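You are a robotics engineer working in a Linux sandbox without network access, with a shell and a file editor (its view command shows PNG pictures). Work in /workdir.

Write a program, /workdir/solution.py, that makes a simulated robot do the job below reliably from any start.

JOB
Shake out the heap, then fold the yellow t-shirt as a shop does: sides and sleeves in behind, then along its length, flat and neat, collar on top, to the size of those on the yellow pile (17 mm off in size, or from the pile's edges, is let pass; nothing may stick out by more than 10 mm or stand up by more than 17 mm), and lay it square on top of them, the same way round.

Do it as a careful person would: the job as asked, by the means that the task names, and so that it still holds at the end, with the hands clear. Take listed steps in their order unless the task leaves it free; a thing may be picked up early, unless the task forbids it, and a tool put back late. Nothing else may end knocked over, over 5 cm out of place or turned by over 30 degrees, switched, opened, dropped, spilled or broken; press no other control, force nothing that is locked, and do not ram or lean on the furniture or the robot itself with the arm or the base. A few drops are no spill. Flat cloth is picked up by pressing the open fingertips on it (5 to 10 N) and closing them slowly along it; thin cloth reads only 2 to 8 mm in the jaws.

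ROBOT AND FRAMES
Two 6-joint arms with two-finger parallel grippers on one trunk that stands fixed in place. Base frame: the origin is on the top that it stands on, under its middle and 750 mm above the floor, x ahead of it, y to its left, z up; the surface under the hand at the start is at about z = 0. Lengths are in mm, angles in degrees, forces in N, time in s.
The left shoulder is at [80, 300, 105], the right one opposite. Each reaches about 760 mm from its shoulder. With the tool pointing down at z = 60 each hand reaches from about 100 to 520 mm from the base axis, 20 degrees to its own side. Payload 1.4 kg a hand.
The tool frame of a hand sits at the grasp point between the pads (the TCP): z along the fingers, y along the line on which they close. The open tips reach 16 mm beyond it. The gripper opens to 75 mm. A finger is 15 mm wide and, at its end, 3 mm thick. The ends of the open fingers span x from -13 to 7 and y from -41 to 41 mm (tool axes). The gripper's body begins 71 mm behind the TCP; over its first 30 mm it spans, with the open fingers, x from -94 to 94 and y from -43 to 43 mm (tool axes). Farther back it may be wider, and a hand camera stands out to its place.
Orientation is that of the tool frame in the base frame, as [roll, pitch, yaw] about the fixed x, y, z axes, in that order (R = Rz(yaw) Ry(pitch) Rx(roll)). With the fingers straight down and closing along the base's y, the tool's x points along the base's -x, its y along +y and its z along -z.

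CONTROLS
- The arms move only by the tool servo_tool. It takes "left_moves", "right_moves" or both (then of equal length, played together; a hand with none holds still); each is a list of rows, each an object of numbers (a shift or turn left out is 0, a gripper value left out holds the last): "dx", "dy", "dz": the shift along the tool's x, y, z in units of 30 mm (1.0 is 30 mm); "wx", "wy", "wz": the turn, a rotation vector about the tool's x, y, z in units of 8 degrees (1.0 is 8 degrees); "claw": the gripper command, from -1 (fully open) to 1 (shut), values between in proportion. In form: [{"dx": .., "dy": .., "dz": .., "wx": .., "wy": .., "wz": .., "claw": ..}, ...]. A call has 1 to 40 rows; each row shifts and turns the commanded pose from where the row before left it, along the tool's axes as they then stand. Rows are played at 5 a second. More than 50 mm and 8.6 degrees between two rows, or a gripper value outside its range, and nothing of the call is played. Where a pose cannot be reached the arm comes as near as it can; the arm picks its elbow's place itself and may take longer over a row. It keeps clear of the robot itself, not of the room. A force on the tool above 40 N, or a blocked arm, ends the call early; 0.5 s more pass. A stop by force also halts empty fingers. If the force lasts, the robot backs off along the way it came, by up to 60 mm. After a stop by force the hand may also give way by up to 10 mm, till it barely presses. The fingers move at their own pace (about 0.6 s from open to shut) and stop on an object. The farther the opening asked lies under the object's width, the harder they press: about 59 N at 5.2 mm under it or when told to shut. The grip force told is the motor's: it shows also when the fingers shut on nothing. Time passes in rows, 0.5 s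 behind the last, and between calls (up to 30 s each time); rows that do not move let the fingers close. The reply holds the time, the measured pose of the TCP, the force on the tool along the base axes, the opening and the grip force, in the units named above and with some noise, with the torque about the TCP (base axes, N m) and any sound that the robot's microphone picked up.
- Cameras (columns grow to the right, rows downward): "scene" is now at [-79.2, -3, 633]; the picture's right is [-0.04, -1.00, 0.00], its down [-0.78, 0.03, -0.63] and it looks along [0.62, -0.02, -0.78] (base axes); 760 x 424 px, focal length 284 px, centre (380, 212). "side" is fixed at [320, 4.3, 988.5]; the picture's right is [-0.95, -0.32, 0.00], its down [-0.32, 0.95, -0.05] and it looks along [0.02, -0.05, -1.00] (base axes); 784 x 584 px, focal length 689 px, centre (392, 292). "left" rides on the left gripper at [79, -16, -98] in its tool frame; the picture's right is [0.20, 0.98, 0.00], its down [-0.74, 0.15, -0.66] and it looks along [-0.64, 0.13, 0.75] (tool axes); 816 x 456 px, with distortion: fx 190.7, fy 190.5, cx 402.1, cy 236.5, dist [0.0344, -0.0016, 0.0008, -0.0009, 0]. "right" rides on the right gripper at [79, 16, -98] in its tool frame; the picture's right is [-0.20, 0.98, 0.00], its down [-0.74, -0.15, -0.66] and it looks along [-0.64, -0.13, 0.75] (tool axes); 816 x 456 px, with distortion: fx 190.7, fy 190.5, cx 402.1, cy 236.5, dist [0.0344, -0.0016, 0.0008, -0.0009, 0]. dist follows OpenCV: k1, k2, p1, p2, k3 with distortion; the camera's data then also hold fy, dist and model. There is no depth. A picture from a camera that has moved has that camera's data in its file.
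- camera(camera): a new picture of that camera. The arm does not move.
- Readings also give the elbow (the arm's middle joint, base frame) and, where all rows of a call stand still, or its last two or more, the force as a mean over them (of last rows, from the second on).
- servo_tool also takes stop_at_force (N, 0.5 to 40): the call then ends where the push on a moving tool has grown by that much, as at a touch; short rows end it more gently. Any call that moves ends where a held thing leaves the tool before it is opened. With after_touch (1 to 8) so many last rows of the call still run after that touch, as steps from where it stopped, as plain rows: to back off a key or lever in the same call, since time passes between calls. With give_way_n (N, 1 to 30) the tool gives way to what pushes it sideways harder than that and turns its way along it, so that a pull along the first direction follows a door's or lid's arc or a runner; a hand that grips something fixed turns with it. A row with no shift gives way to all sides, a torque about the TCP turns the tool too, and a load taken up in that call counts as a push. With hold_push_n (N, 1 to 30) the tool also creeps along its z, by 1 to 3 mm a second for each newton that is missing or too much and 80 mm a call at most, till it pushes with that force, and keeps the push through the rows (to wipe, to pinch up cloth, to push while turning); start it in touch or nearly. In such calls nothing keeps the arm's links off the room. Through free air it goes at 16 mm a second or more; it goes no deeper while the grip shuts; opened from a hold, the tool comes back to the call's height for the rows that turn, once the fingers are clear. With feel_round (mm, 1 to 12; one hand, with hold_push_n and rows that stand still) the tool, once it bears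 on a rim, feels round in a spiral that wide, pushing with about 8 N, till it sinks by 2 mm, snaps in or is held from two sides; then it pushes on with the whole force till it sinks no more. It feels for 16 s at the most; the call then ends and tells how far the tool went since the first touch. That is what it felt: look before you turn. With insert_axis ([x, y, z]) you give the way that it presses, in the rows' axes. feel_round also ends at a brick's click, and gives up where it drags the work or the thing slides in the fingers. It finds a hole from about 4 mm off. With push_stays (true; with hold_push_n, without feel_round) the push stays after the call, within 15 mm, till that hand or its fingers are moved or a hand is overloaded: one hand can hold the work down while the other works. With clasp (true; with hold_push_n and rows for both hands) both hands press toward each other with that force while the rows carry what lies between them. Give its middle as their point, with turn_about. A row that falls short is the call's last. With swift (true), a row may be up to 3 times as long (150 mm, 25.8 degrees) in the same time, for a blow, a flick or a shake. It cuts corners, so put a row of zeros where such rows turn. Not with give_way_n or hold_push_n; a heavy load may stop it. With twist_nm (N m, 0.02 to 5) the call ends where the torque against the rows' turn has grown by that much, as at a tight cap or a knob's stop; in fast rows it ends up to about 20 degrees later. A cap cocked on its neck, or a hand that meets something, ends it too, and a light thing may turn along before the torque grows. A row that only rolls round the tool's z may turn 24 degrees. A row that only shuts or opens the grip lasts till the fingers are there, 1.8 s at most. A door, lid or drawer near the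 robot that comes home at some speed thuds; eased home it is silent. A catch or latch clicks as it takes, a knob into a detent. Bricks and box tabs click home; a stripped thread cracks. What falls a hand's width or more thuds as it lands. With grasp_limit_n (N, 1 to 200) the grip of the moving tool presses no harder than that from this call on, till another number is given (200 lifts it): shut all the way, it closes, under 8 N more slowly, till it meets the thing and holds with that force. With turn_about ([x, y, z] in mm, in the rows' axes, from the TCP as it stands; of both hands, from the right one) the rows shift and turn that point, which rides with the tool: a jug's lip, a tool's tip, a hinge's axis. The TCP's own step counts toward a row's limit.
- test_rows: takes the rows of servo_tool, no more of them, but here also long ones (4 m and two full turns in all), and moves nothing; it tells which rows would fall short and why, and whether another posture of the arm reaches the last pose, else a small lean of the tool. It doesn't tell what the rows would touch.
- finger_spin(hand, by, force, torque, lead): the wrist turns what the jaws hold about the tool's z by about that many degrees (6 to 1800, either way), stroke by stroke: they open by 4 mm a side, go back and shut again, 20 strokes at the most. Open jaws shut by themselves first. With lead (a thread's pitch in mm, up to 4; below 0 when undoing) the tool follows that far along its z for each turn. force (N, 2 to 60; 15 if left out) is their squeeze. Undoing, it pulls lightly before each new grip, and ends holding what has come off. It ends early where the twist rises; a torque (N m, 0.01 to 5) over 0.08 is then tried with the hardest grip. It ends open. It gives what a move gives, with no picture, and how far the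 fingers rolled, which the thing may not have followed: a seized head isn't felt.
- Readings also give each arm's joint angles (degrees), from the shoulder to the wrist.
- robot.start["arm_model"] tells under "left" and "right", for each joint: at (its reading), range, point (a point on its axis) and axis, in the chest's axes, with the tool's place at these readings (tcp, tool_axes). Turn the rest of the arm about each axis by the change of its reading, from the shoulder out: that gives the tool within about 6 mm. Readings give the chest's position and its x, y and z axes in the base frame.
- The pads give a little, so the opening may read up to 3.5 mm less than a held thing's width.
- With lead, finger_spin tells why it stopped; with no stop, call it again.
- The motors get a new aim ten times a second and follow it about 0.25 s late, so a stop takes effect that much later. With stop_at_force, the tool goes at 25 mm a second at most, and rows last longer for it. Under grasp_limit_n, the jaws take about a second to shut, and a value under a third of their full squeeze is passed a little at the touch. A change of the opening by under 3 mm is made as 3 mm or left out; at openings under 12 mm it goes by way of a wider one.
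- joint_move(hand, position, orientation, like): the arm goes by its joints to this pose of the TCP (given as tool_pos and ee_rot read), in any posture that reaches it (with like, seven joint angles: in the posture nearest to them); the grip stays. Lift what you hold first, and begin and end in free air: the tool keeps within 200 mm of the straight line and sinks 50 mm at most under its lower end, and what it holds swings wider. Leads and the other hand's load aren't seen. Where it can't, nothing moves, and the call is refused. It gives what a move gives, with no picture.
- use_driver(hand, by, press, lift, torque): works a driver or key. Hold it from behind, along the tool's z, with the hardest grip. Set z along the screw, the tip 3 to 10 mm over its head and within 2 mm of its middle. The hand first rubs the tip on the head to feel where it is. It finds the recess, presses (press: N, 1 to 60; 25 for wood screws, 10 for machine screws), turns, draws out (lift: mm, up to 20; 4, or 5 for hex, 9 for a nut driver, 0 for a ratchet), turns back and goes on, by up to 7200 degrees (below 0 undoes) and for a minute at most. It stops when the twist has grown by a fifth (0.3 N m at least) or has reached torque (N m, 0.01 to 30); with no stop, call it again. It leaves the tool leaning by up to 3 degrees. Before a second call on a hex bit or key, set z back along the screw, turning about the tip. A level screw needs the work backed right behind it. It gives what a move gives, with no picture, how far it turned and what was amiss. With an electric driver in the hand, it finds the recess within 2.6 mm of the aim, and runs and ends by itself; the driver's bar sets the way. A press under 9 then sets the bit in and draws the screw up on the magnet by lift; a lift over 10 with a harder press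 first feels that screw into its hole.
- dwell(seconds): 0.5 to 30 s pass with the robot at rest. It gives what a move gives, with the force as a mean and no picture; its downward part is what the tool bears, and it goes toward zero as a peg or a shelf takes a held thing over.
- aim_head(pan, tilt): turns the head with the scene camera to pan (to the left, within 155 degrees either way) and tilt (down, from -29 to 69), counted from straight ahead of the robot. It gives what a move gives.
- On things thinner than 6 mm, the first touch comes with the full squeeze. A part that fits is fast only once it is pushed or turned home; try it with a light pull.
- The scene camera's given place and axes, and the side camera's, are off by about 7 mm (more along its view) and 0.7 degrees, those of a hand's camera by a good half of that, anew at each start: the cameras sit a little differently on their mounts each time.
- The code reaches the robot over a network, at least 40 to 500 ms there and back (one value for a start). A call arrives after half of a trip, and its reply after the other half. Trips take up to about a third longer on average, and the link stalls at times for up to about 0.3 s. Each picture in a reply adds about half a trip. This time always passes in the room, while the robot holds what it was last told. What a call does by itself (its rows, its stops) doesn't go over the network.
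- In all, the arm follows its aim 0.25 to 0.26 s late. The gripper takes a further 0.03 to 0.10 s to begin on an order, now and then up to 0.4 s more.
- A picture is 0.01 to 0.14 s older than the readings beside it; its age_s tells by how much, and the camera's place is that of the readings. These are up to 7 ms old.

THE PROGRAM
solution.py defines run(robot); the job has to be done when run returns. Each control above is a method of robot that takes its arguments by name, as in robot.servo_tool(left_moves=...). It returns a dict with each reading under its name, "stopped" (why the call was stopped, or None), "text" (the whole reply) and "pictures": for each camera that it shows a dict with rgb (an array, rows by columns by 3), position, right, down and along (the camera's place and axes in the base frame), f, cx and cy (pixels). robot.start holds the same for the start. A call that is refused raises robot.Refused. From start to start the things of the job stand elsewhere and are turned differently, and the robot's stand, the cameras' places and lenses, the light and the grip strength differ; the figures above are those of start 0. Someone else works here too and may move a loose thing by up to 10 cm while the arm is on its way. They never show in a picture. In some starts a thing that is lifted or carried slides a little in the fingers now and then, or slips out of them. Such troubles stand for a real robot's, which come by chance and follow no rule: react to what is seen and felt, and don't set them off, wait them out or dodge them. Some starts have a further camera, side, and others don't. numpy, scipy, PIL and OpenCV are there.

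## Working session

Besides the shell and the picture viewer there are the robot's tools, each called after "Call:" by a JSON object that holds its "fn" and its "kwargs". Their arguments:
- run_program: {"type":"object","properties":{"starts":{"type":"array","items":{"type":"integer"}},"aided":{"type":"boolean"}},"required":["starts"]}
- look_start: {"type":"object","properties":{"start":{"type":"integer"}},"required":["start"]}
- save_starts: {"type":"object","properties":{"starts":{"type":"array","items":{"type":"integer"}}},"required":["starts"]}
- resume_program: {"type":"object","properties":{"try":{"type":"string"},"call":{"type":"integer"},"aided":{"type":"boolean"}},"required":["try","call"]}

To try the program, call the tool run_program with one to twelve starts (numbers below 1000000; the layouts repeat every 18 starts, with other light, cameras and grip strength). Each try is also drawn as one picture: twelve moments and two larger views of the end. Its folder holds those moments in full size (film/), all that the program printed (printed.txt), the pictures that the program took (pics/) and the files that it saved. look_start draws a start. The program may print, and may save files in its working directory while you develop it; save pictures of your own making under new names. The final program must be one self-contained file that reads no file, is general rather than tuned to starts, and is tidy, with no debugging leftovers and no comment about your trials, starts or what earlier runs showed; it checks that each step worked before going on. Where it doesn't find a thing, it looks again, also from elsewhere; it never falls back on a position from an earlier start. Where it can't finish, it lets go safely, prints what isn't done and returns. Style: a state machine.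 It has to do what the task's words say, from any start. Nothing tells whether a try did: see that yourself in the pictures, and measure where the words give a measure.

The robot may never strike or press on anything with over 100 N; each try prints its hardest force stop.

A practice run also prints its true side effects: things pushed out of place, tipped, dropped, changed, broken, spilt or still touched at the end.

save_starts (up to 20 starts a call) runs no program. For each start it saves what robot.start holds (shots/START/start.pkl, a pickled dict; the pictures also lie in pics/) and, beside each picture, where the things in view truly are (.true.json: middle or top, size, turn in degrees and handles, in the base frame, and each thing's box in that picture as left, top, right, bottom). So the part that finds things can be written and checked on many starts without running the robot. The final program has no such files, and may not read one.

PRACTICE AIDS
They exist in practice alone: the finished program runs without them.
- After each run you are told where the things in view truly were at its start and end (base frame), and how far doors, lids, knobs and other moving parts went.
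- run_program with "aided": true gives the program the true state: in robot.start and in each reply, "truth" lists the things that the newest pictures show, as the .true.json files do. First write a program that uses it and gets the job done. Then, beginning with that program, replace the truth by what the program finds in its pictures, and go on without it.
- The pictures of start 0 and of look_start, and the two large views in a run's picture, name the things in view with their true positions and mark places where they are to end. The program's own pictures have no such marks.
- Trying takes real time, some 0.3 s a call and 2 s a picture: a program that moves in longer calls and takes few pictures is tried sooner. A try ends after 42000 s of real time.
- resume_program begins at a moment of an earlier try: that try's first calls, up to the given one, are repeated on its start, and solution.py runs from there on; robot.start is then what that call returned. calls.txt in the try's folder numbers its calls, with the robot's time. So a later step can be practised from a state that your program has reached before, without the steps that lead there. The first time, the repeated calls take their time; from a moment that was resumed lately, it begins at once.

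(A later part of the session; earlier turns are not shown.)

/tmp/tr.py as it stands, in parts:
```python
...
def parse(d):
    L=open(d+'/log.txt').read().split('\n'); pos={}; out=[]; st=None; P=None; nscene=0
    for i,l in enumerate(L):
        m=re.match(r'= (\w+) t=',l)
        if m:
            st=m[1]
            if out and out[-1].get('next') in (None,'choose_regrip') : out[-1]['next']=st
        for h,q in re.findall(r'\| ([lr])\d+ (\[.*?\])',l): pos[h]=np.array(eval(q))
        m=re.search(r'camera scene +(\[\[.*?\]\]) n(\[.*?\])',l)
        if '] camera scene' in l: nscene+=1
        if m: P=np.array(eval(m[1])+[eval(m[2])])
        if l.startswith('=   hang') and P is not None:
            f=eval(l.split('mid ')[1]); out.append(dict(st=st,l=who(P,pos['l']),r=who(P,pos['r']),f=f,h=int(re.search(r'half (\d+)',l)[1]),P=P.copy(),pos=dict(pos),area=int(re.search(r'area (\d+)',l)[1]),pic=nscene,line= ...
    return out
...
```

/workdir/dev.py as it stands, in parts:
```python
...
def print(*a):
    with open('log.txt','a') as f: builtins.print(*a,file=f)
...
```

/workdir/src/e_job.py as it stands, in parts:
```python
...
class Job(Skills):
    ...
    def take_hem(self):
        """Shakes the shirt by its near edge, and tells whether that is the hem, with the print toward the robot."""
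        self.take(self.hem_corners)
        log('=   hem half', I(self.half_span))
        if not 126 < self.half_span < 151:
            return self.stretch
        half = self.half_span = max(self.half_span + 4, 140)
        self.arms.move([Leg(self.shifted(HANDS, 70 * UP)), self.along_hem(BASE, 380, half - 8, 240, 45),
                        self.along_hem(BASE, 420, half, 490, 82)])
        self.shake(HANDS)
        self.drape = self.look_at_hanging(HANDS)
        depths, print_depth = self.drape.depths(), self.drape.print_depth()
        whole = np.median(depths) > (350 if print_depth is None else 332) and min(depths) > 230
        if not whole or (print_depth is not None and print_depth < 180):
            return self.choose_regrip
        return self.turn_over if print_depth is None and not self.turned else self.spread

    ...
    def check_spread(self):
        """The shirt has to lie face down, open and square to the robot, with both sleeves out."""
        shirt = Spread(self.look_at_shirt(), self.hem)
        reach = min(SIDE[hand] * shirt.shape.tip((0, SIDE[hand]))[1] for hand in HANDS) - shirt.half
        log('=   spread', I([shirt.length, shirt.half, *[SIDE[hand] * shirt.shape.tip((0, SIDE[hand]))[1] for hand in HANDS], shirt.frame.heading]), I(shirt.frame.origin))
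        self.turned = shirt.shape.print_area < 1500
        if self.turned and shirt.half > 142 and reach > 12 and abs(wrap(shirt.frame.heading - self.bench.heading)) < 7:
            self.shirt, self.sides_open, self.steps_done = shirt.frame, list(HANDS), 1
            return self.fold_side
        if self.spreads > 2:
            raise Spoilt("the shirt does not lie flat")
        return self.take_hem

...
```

```bash
cd /workdir; python /tmp/tr2.py 061 062 063 064 065 067 069 072 2>&1 | tr -d "'" | cut -c1-170 > /tmp/tr2.txt; grep "^(" /tmp/tr2.txt; grep -E "^(side|HN|CN|HH|CC)" /tmp/tr2.txt | awk '{$1=$1};1' | sed 's/\[(.*//' | sed 's/, /,/g'
```

```text
(CC, lay_lower_edge, ) {HH: 8, HH*: 74, diag: 1}
(CC, trade, C) {diag: 9, CN: 2, CC: 1, side: 3}
(CC, untwist, ) {CC: 1, diag: 2}
(CC, None, ) {CC: 3, CC*: 2}
(CN, lay_lower_edge, ) {HH: 3, HH*: 3, diag: 1, HN: 1}
(CN, trade, C) {diag: 3}
(CN, trade, N) {HN: 1}
(CN, untwist, ) {HN: 4, CC: 1}
(CN, None, ) {CN: 4, HN: 1, CN*: 1}
(HH, lay_lower_edge, ) {CN*: 2, CC*: 1}
(HH, trade, H) {HN: 5, diag: 3}
(HH, None, ) {HH: 7, HH*: 2}
(HN, lay_lower_edge, ) {side*: 1}
(HN, trade, H) {side: 18, diag: 12, HH: 1}
(HN, trade, N) {CN: 7, HN: 35, CC*: 2, CN*: 6, diag: 3, CC: 1}
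(HN, untwist, ) {HN: 7, diag: 1}
(HN, None, ) {HN: 51, CN: 1}
(diag, park_tray, ) {diag: 1}
(diag, trade, C) {CC*: 52, side: 17, CN: 1, CC: 7}
(diag, trade, H) {HH: 3, HN: 3, side: 5, diag: 1}
(diag, untwist, ) {HN: 1, CC: 1, side: 1, diag: 2}
(diag, None, ) {diag: 60}
(side, park_tray, ) {diag: 1}
(side, trade, C) {side: 1, CC*: 7, diag: 8, CC: 3}
(side, trade, H) {diag: 7, HN: 4}
(side, untwist, ) {diag: 5, side: 1, HN: 3}
(side, None, ) {side: 24}
CC C CC 193 l (C0,21) (C1,15) h 223 [38,176,270,13,27] a 44 
CC C CN 187 r (C1,84) (C0,23) h 213 [-22,173,258,88,-55] a 51 
CC C CN 193 l (C0,23) (C1,39) h 201 [32,143,252,23,33] a 35 
CC C diag 167 l (C0,51) (C1,15) h 183 [16,246,210,9,12] a 56 
CC C diag 176 r (C0,32) (C1,10) h 220 [-10,200,234,40,-52] a 53 
CC C diag 180 l (C1,26) (C0,35) h 232 [18,94,312,142,52] a 29 
CC C diag 187 l (C0,99) (C1,26) h 180 [28,211,234,31,-4] a 50 
CC C diag 193 r (C1,30) (C0,25) h 233 [30,143,270,17,60] a 32 
CC C diag 196 l (C0,30) (C1,27) h 181 [34,198,258,35,-23] a 50 
CC C diag 220 r (C0,28) (C1,19) h 201 [40,168,312,-6,-13] a 49 
CC C diag 263 r (C1,52) (C0,50) h 178 [-2,254,222,4,2] a 61 
CC C diag 266 l (C0,51) (C1,44) h 180 [24,205,258,11,7] a 51 
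CC C side 225 l (C0,19) (C1,24) h 232 [-40,169,240,12,-64] a 36 
CC C side 245 l (C1,22) (C0,47) h 180 [-4,171,204,39,-65] a 39 
CC C side 259 l (C0,40) (C1,23) h 194 [28,125,240,145,-28] a 42 
CN C diag 165 r (C1,33) (N,70) h 159 [-16,300,186,37,42] a 75 
CN C diag 223 r (C1,18) (N,93) h 159 [-24,265,192,26,53] a 67 
CN C diag 264 r (C1,13) (N,59) h 160 [0,298,198,21,-33] a 68 
CN N HN 187 l (N,75) (C1,95) h 134 [40,174,192,67,-81] a 44 
HH H HN 160 r (H0,22) (H1,145) h 140 [32,290,174,63,-43] a 67 
HH H HN 193 r (H0,14) (H1,139) h 122 [40,178,216,15,-34] a 30 
HH H HN 223 r (H0,18) (H1,37) h 133 [40,251,198,118,-36] a 58 
HH H HN 259 r (H0,45) (H1,37) h 132 [34,336,204,36,-145] a 90 
HH H HN 264 r (H0,35) (H1,23) h 121 [18,412,210,44,-91] a 103 
HH H diag 185 r (H1,14) (H0,32) h 117 [-30,353,210,26,156] a 87 
HH H diag 266 l (H1,17) (H0,52) h 137 [-4,223,294,60,13] a 69 
HH H diag 266 l (H1,46) (H0,28) h 118 [-30,311,252,54,107] a 87 
HN H HH 223 r (H0,17) (N,39) h 202 [-10,141,270,99,69] a 46 
HN H diag 168 l (H0,44) (N,52) h 197 [-28,151,234,55,13] a 33 
HN H diag 186 r (H0,65) (N,39) h 201 [-6,191,282,89,-35] a 64 
HN H diag 188 r (H0,26) (N,54) h 194 [16,121,234,82,6] a 30 
HN H diag 189 r (H0,16) (N,10) h 212 [-26,145,210,159,-5] a 41 
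HN H diag 193 r (H0,15) (N,14) h 193 [-22,154,234,168,104] a 51 
HN H diag 216 r (H0,35) (N,46) h 202 [-14,204,336,42,26] a 72 
HN H diag 222 r (H0,7) (N,34) h 198 [32,148,240,11,8] a 31 
HN H diag 230 l (H0,26) (N,29) h 198 [40,96,96,172,-154] a 26 
HN H diag 233 r (H1,112) (N,52) h 219 [-14,87,306,75,-38] a 23 
HN H diag 237 r (H1,89) (N,20) h 180 [-20,155,282,99,13] a 52 
HN H diag 241 l (H1,42) (N,59) h 178 [30,200,210,113,-34] a 60 
HN H diag 244 r (H0,51) (N,22) h 198 [40,200,186,82,-40] a 41 
HN H side 156 r (H0,13) (N,48) h 220 [28,157,276,52,44] a 44 
HN H side 159 r (H0,33) (N,20) h 220 [2,179,324,75,13] a 64 
HN H side 160 r (H0,21) (N,60) h 238 [24,170,294,39,53] a 52 
HN H side 166 r (H0,109) (N,72) h 213 [-14,173,234,98,5] a 50 
HN H side 172 r (H0,44) (N,122) h 198 [-36,170,234,103,20] a 46 
HN H side 175 r (H1,87) (N,29) h 202 [-8,145,216,108,13] a 39 
HN H side 176 r (H0,24) (N,33) h 222 [0,126,186,273,93] a 32 
HN H side 180 r (H0,39) (N,23) h 201 [40,166,222,0,24] a 32 
HN H side 184 r (H0,89) (N,17) h 218 [24,174,198,145,12] a 54 
HN H side 186 r (H0,22) (N,32) h 220 [16,169,234,118,51] a 52 
HN H side 222 l (H0,15) (N,33) h 200 [4,210,312,52,-2] a 74 
HN H side 225 r (H1,19) (N,26) h 220 [-2,163,276,123,18] a 55 
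HN H side 226 l (H0,70) (N,42) h 241 [-38,177,234,39,-54] a 45 
HN H side 226 r (H0,61) (N,7) h 203 [-16,101,252,122,-30] a 28 
HN H side 226 r (H0,90) (N,10) h 182 [-16,141,252,97,-3] a 41 
HN H side 226 r (H0,96) (N,15) h 199 [-22,152,240,134,-4] a 47 
HN H side 246 r (H0,17) (N,39) h 201 [40,176,234,68,30] a 43 
HN H side 248 r (H1,16) (N,11) h 199 [-16,120,270,99,-20] a 36 
HN N CC 245 l (N,28) (H0,70) h 194 [40,175,246,19,11] a 42 
HN N CC* 173 l (N,28) (H0,41) h 219 [36,162,300,8,43] a 42 
HN N CC* 179 l (N,35) (H1,40) h 220 [30,161,276,35,20] a 47 
HN N CN 156 l (N,46) (H0,22) h 240 [18,144,270,67,72] a 40 
HN N CN 165 l (N,46) (H0,31) h 239 [-34,148,264,65,-28] a 51 
HN N CN 196 l (N,43) (H0,40) h 213 [4,155,222,148,-22] a 46 
HN N CN 223 l (N,91) (H0,16) h 221 [38,188,312,1,9] a 54 
HN N CN 229 l (N,25) (H1,7) h 200 [40,183,234,15,7] a 43 
HN N CN 229 l (N,66) (H0,79) h 198 [28,204,216,48,-4] a 56 
HN N CN 264 l (N,46) (H0,29) h 238 [36,170,294,-1,29] a 45 
HN N CN* 185 l (N,70) (H0,19) h 162 [22,139,234,35,-13] a 34 
HN N CN* 220 r (N,78) (H0,16) h 203 [-20,156,222,108,-32] a 41 
HN N CN* 237 l (N,20) (H0,43) h 198 [40,166,234,10,31] a 37 
HN N CN* 259 l (N,29) (H0,28) h 220 [28,182,228,30,40] a 40 
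HN N CN* 264 l (N,28) (H0,19) h 200 [24,140,276,43,30] a 38 
HN N CN* 269 l (N,19) (H1,21) h 235 [38,161,294,41,37] a 48 
HN N HN 160 l (N,60) (H0,21) h 222 [26,164,312,27,46] a 50 
HN N HN 166 l (N,67) (H0,27) h 222 [-40,191,180,69,-44] a 50 
HN N HN 166 l (N,81) (H1,60) h 199 [34,145,372,-10,-27] a 51 
HN N HN 168 r (N,44) (H1,22) h 222 [-18,170,234,105,-50] a 46 
HN N HN 175 l (N,30) (H0,40) h 203 [-36,150,252,22,-33] a 36 
HN N HN 176 l (N,32) (H0,36) h 222 [6,151,336,67,32] a 54 
HN N HN 176 l (N,32) (H1,48) h 193 [20,128,246,133,-31] a 39 
HN N HN 184 l (N,21) (H0,35) h 233 [8,172,306,86,13] a 61 
HN N HN 184 l (N,24) (H1,50) h 200 [32,123,324,40,-34] a 46 
HN N HN 185 l (N,63) (H1,21) h 217 [38,179,270,42,33] a 52 
HN N HN 186 l (N,23) (H0,36) h 212 [20,233,276,126,-54] a 83 
HN N HN 186 l (N,40) (H1,90) h 221 [40,191,228,121,3] a 64 
HN N HN 188 l (N,52) (H1,24) h 220 [22,167,312,47,6] a 55 
HN N HN 196 l (N,38) (H0,19) h 241 [12,155,318,69,6] a 53 
HN N HN 196 l (N,42) (H1,66) h 202 [28,133,264,94,-49] a 45 
HN N HN 196 l (N,43) (H1,140) h 222 [28,112,300,72,-8] a 39 
HN N HN 220 r (N,46) (H1,27) h 181 [-30,213,204,96,11] a 57 
HN N HN 222 l (N,32) (H1,7) h 223 [32,175,240,88,40] a 51 
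HN N HN 222 r (N,48) (H1,30) h 252 [-20,188,228,153,-27] a 61 
HN N HN 223 l (N,44) (H0,94) h 182 [22,184,282,45,0] a 54 
HN N HN 223 l (N,44) (H1,21) h 222 [24,150,264,104,0] a 46 
HN N HN 224 l (N,33) (H0,64) h 234 [-40,203,246,42,-12] a 59 
HN N HN 226 l (N,7) (H0,38) h 193 [22,97,318,51,4] a 30 
HN N HN 226 l (N,9) (H0,98) h 201 [24,59,252,68,-12] a 16 
HN N HN 226 l (N,9) (H1,74) h 158 [18,149,138,168,-57] a 34 
HN N HN 230 r (N,28) (H1,15) h 202 [-8,141,306,59,-24] a 43 
HN N HN 233 l (N,36) (H1,45) h 218 [12,171,282,99,6] a 58 
HN N HN 233 l (N,43) (H1,25) h 220 [10,172,282,99,-1] a 59 
HN N HN 233 l (N,45) (H0,31) h 201 [40,143,174,192,59] a 39 
HN N HN 233 l (N,48) (H0,43) h 213 [36,134,330,34,-21] a 47 
HN N HN 233 l (N,51) (H1,76) h 220 [26,107,282,93,15] a 33 
HN N HN 241 r (N,44) (H0,31) h 242 [-16,132,318,77,-46] a 44 
HN N HN 244 l (N,22) (H1,46) h 221 [28,201,216,127,34] a 59 
HN N HN 246 l (N,28) (H1,38) h 179 [14,185,228,137,-23] a 56 
HN N HN 264 r (N,90) (H0,47) h 241 [-32,160,360,-9,-27] a 48 
HN N diag 187 l (N,83) (H1,62) h 162 [8,130,204,119,-1] a 32 
HN N diag 245 l (N,121) (H1,41) h 160 [22,195,210,0,49] a 40 
HN N diag 246 l (N,55) (H0,20) h 222 [36,154,288,-1,29] a 39 
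side C CC 176 l (C1,11) (H0,25) h 179 [40,302,234,76,-134] a 100 
side C CC 225 l (C0,18) (H1,19) h 179 [40,295,240,89,-139] a 102 
side C CC 245 l (C1,13) (H0,34) h 161 [28,276,204,28,-23] a 79 
side C CC* 159 l (C1,25) (H0,25) h 162 [28,268,246,82,-144] a 83 
side C CC* 172 l (C1,13) (H0,56) h 199 [-8,226,198,46,-12] a 59 
side C CC* 175 l (C1,31) (H0,98) h 200 [40,243,264,102,-117] a 75 
side C CC* 184 l (C1,11) (H0,95) h 198 [40,237,318,76,-109] a 73 
side C CC* 186 l (C1,17) (H0,22) h 177 [-34,302,228,131,93] a 96 
side C CC* 226 r (C1,37) (H0,63) h 200 [-28,270,234,81,89] a 84 
side C CC* 259 l (C0,39) (H1,56) h 178 [32,222,222,124,-100] a 65 
side C diag 166 l (C1,15) (H0,115) h 198 [40,243,222,135,-78] a 80 
side C diag 225 l (C0,32) (H1,14) h 161 [36,186,192,129,-136] a 55 
side C diag 225 l (C1,19) (H0,14) h 178 [-22,292,204,106,71] a 91 
side C diag 246 l (C1,35) (H0,18) h 178 [40,288,210,77,-103] a 92 
side C diag 254 l (C0,11) (H1,5) h 181 [30,160,234,122,-5] a 45 
side C diag 254 l (C0,11) (H1,17) h 179 [36,167,192,162,-15] a 45 
side C diag 254 l (C0,11) (H1,20) h 181 [20,146,252,114,-16] a 44 
side C diag 262 l (C0,45) (H1,52) h 180 [32,116,300,101,-56] a 39 
side C side 159 l (C1,25) (H0,35) h 179 [40,300,252,91,-171] a 106 
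side H HN 222 l (H1,26) (C0,29) h 178 [16,291,222,90,-60] a 94 
side H HN 226 r (H0,99) (C1,13) h 210 [-20,146,222,143,4] a 43 
side H HN 264 l (H0,35) (C1,12) h 181 [-40,257,192,102,135] a 81 
side H HN 264 r (H0,17) (C1,9) h 142 [-40,120,228,106,-2] a 35 
side H diag 160 r (H0,21) (C1,49) h 172 [-2,236,252,99,45] a 76 
side H diag 180 r (H0,37) (C1,31) h 162 [-14,278,264,95,47] a 97 
side H diag 180 r (H1,46) (C0,30) h 160 [40,244,204,194,-81] a 81 
side H diag 234 r (H0,43) (C1,168) h 152 [-22,230,270,66,66] a 70 
side H diag 239 l (H1,31) (C0,44) h 189 [18,262,270,90,-27] a 93 
side H diag 262 r (H0,50) (C1,66) h 194 [-10,270,246,120,32] a 96 
side H diag 262 r (H1,54) (C0,73) h 175 [40,269,216,71,-45] a 87 
```

```bash
cd /workdir; cat > /tmp/tr3.py <<'E'
exec(open('/tmp/tr.py').read().split("if __name__")[0])
import collections
def cls(e):
    a,b=sorted([e['l'][0],e['r'][0]])
    if a[0]==b[0]: return a[0]*2 if a!=b else 'same'
    if b=='N': return a[0]+'N'
    return 'diag' if a[1]==b[1] else 'side'
T=collections.defaultdict(collections.Counter)
for run in sys.argv[1:]:
    for d in sorted(glob.glob(f'runs/{run}_start*')):
        E=parse(d); k=0; last=None; seq=[]
        for i,e in enumerate(E):
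            if e['st']=='stretch':
                nx=[x for x in E[i+1:i+4] if x['st'] in('stretch','take_hem')]
                if e.get('next')=='trade' and nx:
                    n=nx[0]; t=E[i+1]; h='l' if t['pos']['l'][2]>t['pos']['r'][2] else 'r'
                    k=k+1 if h==last else 1; last=h
                    T[min(k,3)][n.get('next') in('lay_lower_edge',)]+=1; seq.append(f"{cls(e)}({e[h][0][0]}{k})a{e['area']}")
                elif e.get('next'): k=0; last=None; seq.append(cls(e)+':'+e['next'][:3])
        print(d[-3:],' '.join(seq))
print(dict(T))
E
python /tmp/tr3.py 063 064 065 067 069 072
```

```text
169 
170 
171 
172 
173 
174 
175 
176 
177 
178 
179 
180 
181 CC:lay
182 diag(C1)a59 CC:lay diag(C1)a68 CC:lay
183 diag(C1)a64 CC:lay diag(C1)a74 CC:lay
184 HN(N1)a61 HN(N2)a46 HN(H1)a54 side(C1)a73 CC:lay diag:tra
185 diag(C1)a55 CC:lay HN(N1)a52 HN(N2)a34 CN:lay HH(H1)a87 diag:tra
186 HN(H1)a52 side(C1)a96 CC:lay HN(N1)a83 HN(N2)a64 HN(H1)a64 diag:unt HN:tra
187 CC(C1)a50 diag:unt CC(C1)a51 CN(N1)a44 HN(N2)a32 diag(C3)a59 CC:lay
188 CC:lay HN(N1)a55 HN(H1)a30 diag(C1)a70 CC:lay
189 HN:unt HN(H1)a41 diag(C1)a55 CC:lay
193 CC(C1)a44 CC:unt CC(C1)a35 CN:unt CC(C1)a32 diag(H1)a50 HH(H1)a30 HN(H2)a51 diag(C1)a37 side:par diag:tra
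194 CC:lay
196 CC(C1)a50 diag:unt HN(N1)a53 HN(N2)a45 HN(N3)a39 HN(N4)a46 CN:unt HN:tra
197 diag:tra CC:lay
198 CC:lay
199 diag:tra HH:lay CC:lay
200 CC:lay
201 diag:tra side:tra diag:tra CC:lay
202 HN:tra side:unt HN:tra side:unt HN:tra CN:lay HH:lay
203 HN:tra HN:tra diag:tra HN:tra diag:tra CC:lay
208 diag:tra CC:lay HH:lay
209 HN:tra side:tra CC:lay
210 diag:tra CC:lay
212 HN:tra diag:tra CC:lay
213 HN:tra CN:lay diag:tra CC:lay
216 HN(H1)a72 diag(C1)a63 CC:lay side:unt diag(C1)a61 CC:lay
217 CC:lay HN:lay diag(C1)a66 CC:lay
220 diag(C1)a54 CC:lay HN(N1)a57 HN:unt HN(N1)a41 CN:lay diag(C1)a58 CC(C1)a49 diag:tra
222 HN:tra HN(N1)a51 HN(H1)a31 diag(C1)a66 CC:tra diag:par diag(H1)a61 side(H2)a94 HN(N1)a61 HN(H1)a74 side:unt diag(H1)a48 diag(H2)a23 side:tra
223 CC:lay HN(N1)a54 HN:unt HN(N1)a46 HN(H1)a46 HH(H2)a58 HN(N1)a54 CN(C1)a67 diag(C2)a49 CC:lay
224 diag(C1)a80 CC:lay HN(N1)a59 HN:unt diag(C1)a65 side:unt diag(C1)a56 CC:lay
225 diag(C1)a39 side(C2)a55 diag(H1)a40 side(C1)a91 diag:tra HN(H1)a55 side(C1)a102 CC(C2)a36 side:unt side:par CC:lay
226 HN(H1)a41 side:unt HN(H1)a47 side(H2)a43 HN(N1)a16 HN:unt HN(N1)a30 HN(N2)a34 HN(H1)a28 side:unt HN(H1)a45 side(C1)a84 CC:lay
229 CC:lay HN(N1)a43 CN:unt HN(N1)a56 CN:unt
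230 HN(N1)a43 HN(H1)a26 diag(C1)a60 CC:lay diag(C1)a60 CC:lay
232 CC:lay
233 HN(N1)a58 HN(N2)a39 HN(N3)a59 HN(N4)a47 HN(N5)a33 HN(H1)a23 diag(C1)a69 CC:lay
234 diag(C1)a60 CC:lay diag(C1)a68 side(H1)a70 diag(C1)a35 CC:lay
236 CC:lay
237 HN(H1)a52 diag(C1)a84 CC:lay HN:unt HN:unt HN(N1)a37 CN:lay HN:tra
239 diag(C1)a73 CC:lay diag(C1)a53 side(H1)a93 diag(C1)a44 side:unt
241 CC:lay HN(N1)a44 HN(H1)a60 diag:unt side:tra
242 diag(C1)a75 CC:lay
244 HN(N1)a59 HN(H1)a41 diag(C1)a75 CC:lay
245 diag(H1)a37 side(C1)a79 CC(C2)a39 side:unt diag(H1)a60 HN(N1)a42 CC:unt diag(H1)a37 side:unt HN(N1)a40 diag(C1)a79 CC:lay
246 HN(N1)a39 diag:unt diag:unt diag(C1)a50 CC:lay HN(H1)a43 side(C1)a92 diag(H1)a71 HN(N1)a56 HN:unt
248 diag(C1)a58 CC:lay CC:lay HN(H1)a36 side:unt
249 CC:lay
251 diag(C1)a49 CC:lay
253 CC:lay diag:tra
254 diag(C1)a37 side(C2)a45 diag(C3)a38 side(C4)a45 diag(C5)a37 side(C6)a44 diag(C7)a37 side:unt
256 diag(C1)a75 CC:lay
257 diag(C1)a68 CC:lay
259 diag(C1)a61 CC:lay diag(C1)a66 CC(C2)a42 side(C3)a65 CC:lay HH(H1)a90 HN(N1)a40 CN:lay
262 diag(C1)a57 side:unt diag(C1)a56 side(H1)a87 diag(C1)a46 side(H1)a96 diag(C1)a50 side(C2)a39 diag:tra
263 diag(C1)a48 CC:unt diag(C1)a43 CC(C1)a61 diag(C2)a71 CC:lay
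264 side(H1)a35 HN(N1)a38 CN:lay HH(H1)a103 HN(N1)a45 CN(C1)a68 diag(C2)a50 side(H1)a81 HN(N1)a48 HN:tra
265 diag(C1)a58 CC:lay
266 diag(H1)a53 HH(H1)a69 diag(C1)a43 CC:lay HH(H1)a87 diag(C1)a63 CC(C1)a51 diag:tra
268 diag(C1)a79 CC:lay
269 HN(N1)a48 CN:lay
{1: Counter({False: 101, True: 40}), 2: Counter({False: 18, True: 3}), 3: Counter({False: 10, True: 2})}
```

```bash
cd /workdir; cat > /tmp/sp.py <<'E'
exec(open('/tmp/tr.py').read().split("if __name__")[0])
for run in sys.argv[1:]:
    for d in sorted(glob.glob(f'runs/{run}_start*')):
        L=open(d+'/log.txt').read().split('\n'); E=[e for e in parse(d) if e['st']=='take_hem']
        for e in E:
            i=L.index(e['line'])
            if not L[i+1].startswith('= spread'): continue
            hh=[l for l in L[:i] if 'hem half' in l][-1:]
            s=[k for k in range(i,min(i+14,len(L))) if L[k].startswith('=   spread')]
            if not s: continue
            m=[re.search(r'(\[\[.*?\]\]) n(\[.*?\]) open (\S+)',l) for l in L[i:s[0]]]; m=[x for x in m if x][-1]
            P=np.array(eval(m[1])+[eval(m[2])]); v=re.findall(r'\[.*?\]',L[s[0]]); a=np.radians(eval(v[0])[-1]); o=eval(v[1]); R=np.array([[np.cos(a),-np.sin(a)],[np.sin(a),np.cos(a)]])
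            Q=np.round((P[:,:2]-o)@R).astype(int).tolist()
            print(d[-3:],'sh' if int(d[-3:])%18 in(1,2,5,7,9,15,17) else '  ',hh and hh[0][-3:],e['l'][1],e['r'][1],re.search(r'print (.*?) depths',e['line'])[1],v[0],str(Q).replace(' ',''),m[3],L[s[0]+1].split()[1])
E
python /tmp/sp.py 064 065 067 069 072
```

```text
181 sh 141 6 12 5625 at [25, 205] [389, 157, 234, 180, 1] [[5,-174],[6,129],[338,206],[339,-148],[403,-20]] 0.92 fold_side
182 sh 146 8 7 6750 at [6, 216] [419, 160, 222, 208, 4] [[11,-150],[9,158],[355,224],[370,-181],[420,13]] 0.93 fold_side
182 sh 145 5 8 5922 at [1, 208] [430, 161, 220, 210, 3] [[17,-143],[15,151],[368,208],[376,-173],[423,16]] 0.93 fold_side
183    141 7 30 6723 at [16, 204] [439, 156, 200, 234, 5] [[-1,-149],[-5,159],[360,163],[339,-218],[418,18]] 0.92 fold_side
183    143 5 28 5202 at [17, 213] [449, 159, 220, 194, 3] [[10,-159],[-2,156],[312,184],[366,-138],[427,13]] 0.94 fold_side
184    138 4 25 6624 at [-12, 223] [432, 161, 244, 190, 1] [[16,-161],[4,143],[334,238],[354,-126],[421,2]] 0.94 fold_side
185 sh 135 18 14 5868 at [-6, 200] [394, 153, 186, 202, 2] [[-5,-132],[7,140],[383,129],[360,-175],[400,9]] 0.86 fold_side
187 sh 140 18 15 4815 at [4, 211] [378, 156, 216, 198, -1] [[-7,-158],[1,140],[332,202],[355,-158],[390,-5]] 0.89 fold_side
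188    144 16 12 5139 at [7, 226] [448, 161, 204, 246, 2] [[-13,-154],[-3,156],[328,158],[328,-236],[414,6]] 0.95 fold_side
188    144 4 11 6939 at [16, 216] [451, 159, 210, 252, 3] [[-8,-142],[9,147],[363,184],[331,-243],[420,2]] 0.95 fold_side
194    144 20 19 6588 at [29, 217] [445, 163, 232, 250, 16] [[4,-168],[-1,150],[318,217],[330,-246],[427,-15]] 0.96 fold_side
197 sh 141 7 11 5265 at [20, 222] [408, 157, 180, 184, 10] [[-5,-153],[-9,144],[333,126],[357,-156],[404,10]] 0.88 take_hem
197 sh 146 13 8 5085 at [-1, 221] [394, 156, 180, 190, 5] [[-7,-149],[-9,147],[335,125],[353,-158],[398,2]] 0.87 fold_side
198    139 14 29 4977 at [11, 229] [438, 157, 232, 248, 2] [[-15,-155],[-6,137],[314,223],[312,-243],[406,-2]] 0.96 fold_side
199 sh 133 15 18 5589 at [23, 243] [406, 154, 186, 240, 6] [[0,-157],[8,137],[354,147],[336,-232],[402,11]] 0.91 fold_side
200 sh 145 10 10 6660 at [0, 207] [389, 159, 246, 168, 3] [[5,-152],[4,167],[338,245],[346,-97],[403,8]] 0.92 take_hem
200 sh 145 8 12 6192 at [-10, 199] [400, 157, 206, 170, 3] [[2,-145],[3,163],[357,178],[348,-95],[409,7]] 0.89 fold_side
201    139 3 12 5679 at [3, 229] [436, 155, 204, 208, 7] [[-3,-141],[-6,138],[347,191],[340,-206],[417,-4]] 0.9 fold_side
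202    143 8 24 6552 at [24, 206] [436, 161, 190, 244, 4] [[-5,-143],[4,146],[365,133],[336,-230],[425,4]] 0.94 fold_side
203 sh 148 15 6 5283 at [5, 231] [396, 161, 206, 238, 1] [[-3,-149],[5,160],[331,170],[339,-238],[403,-6]] 0.95 fold_side
209    142 18 19 6066 at [21, 209] [429, 158, 200, 206, 4] [[12,-146],[2,156],[302,176],[373,-164],[434,17]] 0.92 fold_side
210    128 25 10 5139 at [16, 224] [452, 152, 186, 176, 1] [[-4,-151],[11,120],[359,118],[347,-115],[417,-3]] 0.87 fold_side
212    136 23 9 7227 at [20, 212] [430, 156, 230, 248, 19] [[6,-139],[3,138],[313,234],[337,-231],[429,4]] 0.94 fold_side
213 sh 136 11 34 6381 at [16, 207] [388, 154, 206, 202, -3] [[28,-160],[-6,136],[357,175],[359,-179],[402,-5]] 0.88 fold_side
216    134 13 23 4752 at [15, 207] [443, 156, 230, 242, 0] [[1,-155],[12,144],[317,222],[330,-245],[424,-6]] 0.96 fold_side
216    146 1 27 6030 at [6, 206] [445, 160, 194, 214, 1] [[1,-165],[4,155],[367,134],[346,-202],[427,-11]] 0.95 fold_side
217 sh 140 13 11 5382 at [14, 215] [386, 155, 200, 192, 2] [[5,-158],[5,149],[324,183],[357,-149],[397,-2]] 0.88 fold_side
217 sh 157 19 12 6075 at [-41, 263] [321, 199, 204, 208, -4] [[-56,145],[168,188],[342,-18],[-26,-186],[239,-183]] 0.86 take_hem
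217 sh 157 5 13 6984 at [-40, 246] [313, 182, 206, 200, 12] [[-15,205],[238,187],[315,-57],[-75,-125],[181,-190]] 0.78 take_hem
217 sh 154 12 12 6138 at [-41, 272] [324, 192, 196, 200, -4] [[-64,138],[177,166],[351,-16],[-24,-175],[240,-177]] 0.81 TROUBLE
217 sh 143 5 5 6201 at [20, 215] [384, 157, 192, 202, 2] [[3,-156],[8,149],[379,137],[341,-179],[399,6]] 0.88 fold_side
220    139 10 25 6390 at [20, 210] [430, 154, 176, 230, 3] [[0,-154],[2,151],[354,106],[337,-229],[422,10]] 0.92 fold_side
223 sh 143 14 15 5004 at [11, 210] [400, 161, 196, 246, -3] [[1,-159],[4,140],[355,125],[336,-250],[399,-12]] 0.92 fold_side
223 sh 144 17 18 5994 at [17, 230] [389, 160, 198, 198, -1] [[7,-157],[3,142],[364,126],[358,-163],[396,-19]] 0.88 fold_side
224    142 11 9 5751 at [-8, 210] [439, 158, 240, 202, -3] [[12,-149],[5,162],[350,249],[304,-167],[432,15]] 0.96 fold_side
224    142 17 7 5454 at [-25, 200] [435, 155, 204, 194, -3] [[3,-147],[9,154],[357,197],[352,-167],[424,13]] 0.91 fold_side
225 sh 139 26 26 5967 at [9, 180] [431, 152, 194, 218, 3] [[7,-145],[10,133],[369,145],[317,-197],[425,2]] 0.9 fold_side
226    144 11 31 5931 at [26, 226] [442, 159, 184, 214, 5] [[-1,-144],[5,153],[357,128],[367,-180],[421,-3]] 0.9 fold_side
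229    142 27 13 5859 at [-18, 201] [429, 158, 228, 196, -2] [[15,-160],[8,154],[350,231],[365,-159],[436,-2]] 0.97 fold_side
230    137 22 22 6777 at [20, 213] [436, 156, 238, 176, 20] [[16,-128],[-2,150],[312,238],[361,-103],[425,13]] 0.88 fold_side
232    142 16 12 6885 at [25, 211] [440, 159, 218, 238, 5] [[1,-160],[5,150],[299,201],[321,-227],[423,5]] 0.96 fold_side
233 sh 134 17 10 6435 at [0, 229] [394, 151, 194, 170, 6] [[3,-135],[9,157],[355,164],[358,-90],[404,13]] 0.84 fold_side
234    141 3 29 5094 at [25, 203] [441, 159, 222, 212, 1] [[0,-149],[1,135],[348,210],[317,-193],[420,-4]] 0.91 fold_side
234    145 10 35 6543 at [15, 219] [450, 159, 190, 240, 1] [[-1,-166],[4,139],[366,124],[340,-242],[423,-1]] 0.94 fold_side
237    137 5 17 6831 at [23, 220] [432, 159, 210, 242, 7] [[-2,-155],[2,136],[351,193],[335,-239],[423,7]] 0.95 fold_side
239 sh 139 12 14 5616 at [6, 225] [388, 159, 246, 250, 0] [[3,-155],[1,151],[341,243],[338,-242],[398,1]] 0.97 fold_side
241 sh 138 23 22 6462 at [-3, 201] [387, 155, 242, 196, -3] [[6,-168],[11,141],[342,231],[375,-179],[401,-3]] 0.92 fold_side
242    144 11 3 5490 at [10, 211] [435, 159, 204, 238, -1] [[13,-159],[16,149],[369,159],[353,-225],[433,13]] 0.93 fold_side
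244    137 1 39 6165 at [41, 215] [437, 158, 198, 240, 8] [[-6,-163],[2,148],[313,172],[330,-243],[423,-8]] 0.96 take_hem
244    145 10 38 6066 at [30, 211] [438, 158, 194, 230, 6] [[-2,-159],[4,155],[309,170],[324,-225],[426,-10]] 0.96 fold_side
245    141 24 16 6912 at [30, 222] [443, 159, 248, 190, 7] [[8,-145],[9,150],[343,239],[367,-123],[435,4]] 0.94 fold_side
246    134 13 14 5697 at [19, 220] [446, 153, 172, 206, 0] [[-4,-156],[-2,146],[359,96],[299,-214],[413,-6]] 0.9 fold_side
248    145 18 18 6282 at [15, 227] [445, 160, 234, 246, 19] [[7,-141],[6,165],[315,257],[348,-216],[426,31]] 0.97 fold_side
248    142 24 20 5355 at [20, 232] [424, 158, 240, 220, 20] [[-11,-127],[-11,167],[307,265],[305,-165],[409,30]] 0.92 fold_side
249 sh 146 13 24 4725 at [12, 212] [390, 159, 240, 212, 1] [[2,-149],[2,149],[338,243],[350,-167],[387,5]] 0.91 fold_side
253 sh 142 3 9 5760 at [4, 238] [394, 157, 248, 180, -1] [[-16,-149],[-20,149],[322,237],[317,-118],[384,-8]] 0.92 fold_side
256    145 9 24 5859 at [9, 228] [444, 160, 190, 178, 2] [[-4,-159],[-1,155],[365,124],[345,-117],[419,-8]] 0.89 fold_side
257 sh 141 5 10 6462 at [8, 204] [382, 161, 238, 200, 1] [[1,-156],[11,158],[350,217],[344,-175],[386,1]] 0.89 fold_side
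259 sh 134 41 18 0 at None [420, 143, 170, 162, 5] [[46,116],[15,-133],[367,-138],[372,129],[419,15]] 0.78 take_hem
259 sh 135 26 29 7011 at [47, 200] [404, 148, 166, 176, 2] [[10,-127],[15,116],[366,138],[371,-151],[412,-28]] 0.8 fold_side
263    142 15 27 5481 at [30, 221] [445, 159, 222, 238, 6] [[0,-161],[1,150],[304,180],[347,-239],[421,1]] 0.97 fold_side
265    141 22 16 5976 at [-17, 216] [439, 155, 204, 180, 0] [[-10,-153],[-14,159],[305,196],[342,-115],[410,7]] 0.91 fold_side
266    149 20 21 5958 at [22, 226] [439, 161, 230, 206, 17] [[-2,-155],[-4,153],[312,225],[320,-172],[420,-3]] 0.93 fold_side
268    135 19 13 5301 at [12, 198] [414, 152, 200, 226, 4] [[11,-153],[11,146],[315,182],[322,-226],[430,-15]] 0.93 fold_side
269 sh 128 16 23 6111 at [-7, 237] [408, 145, 162, 188, 6] [[8,-155],[11,124],[353,107],[327,-148],[401,-16]] 0.8 fold_side
```

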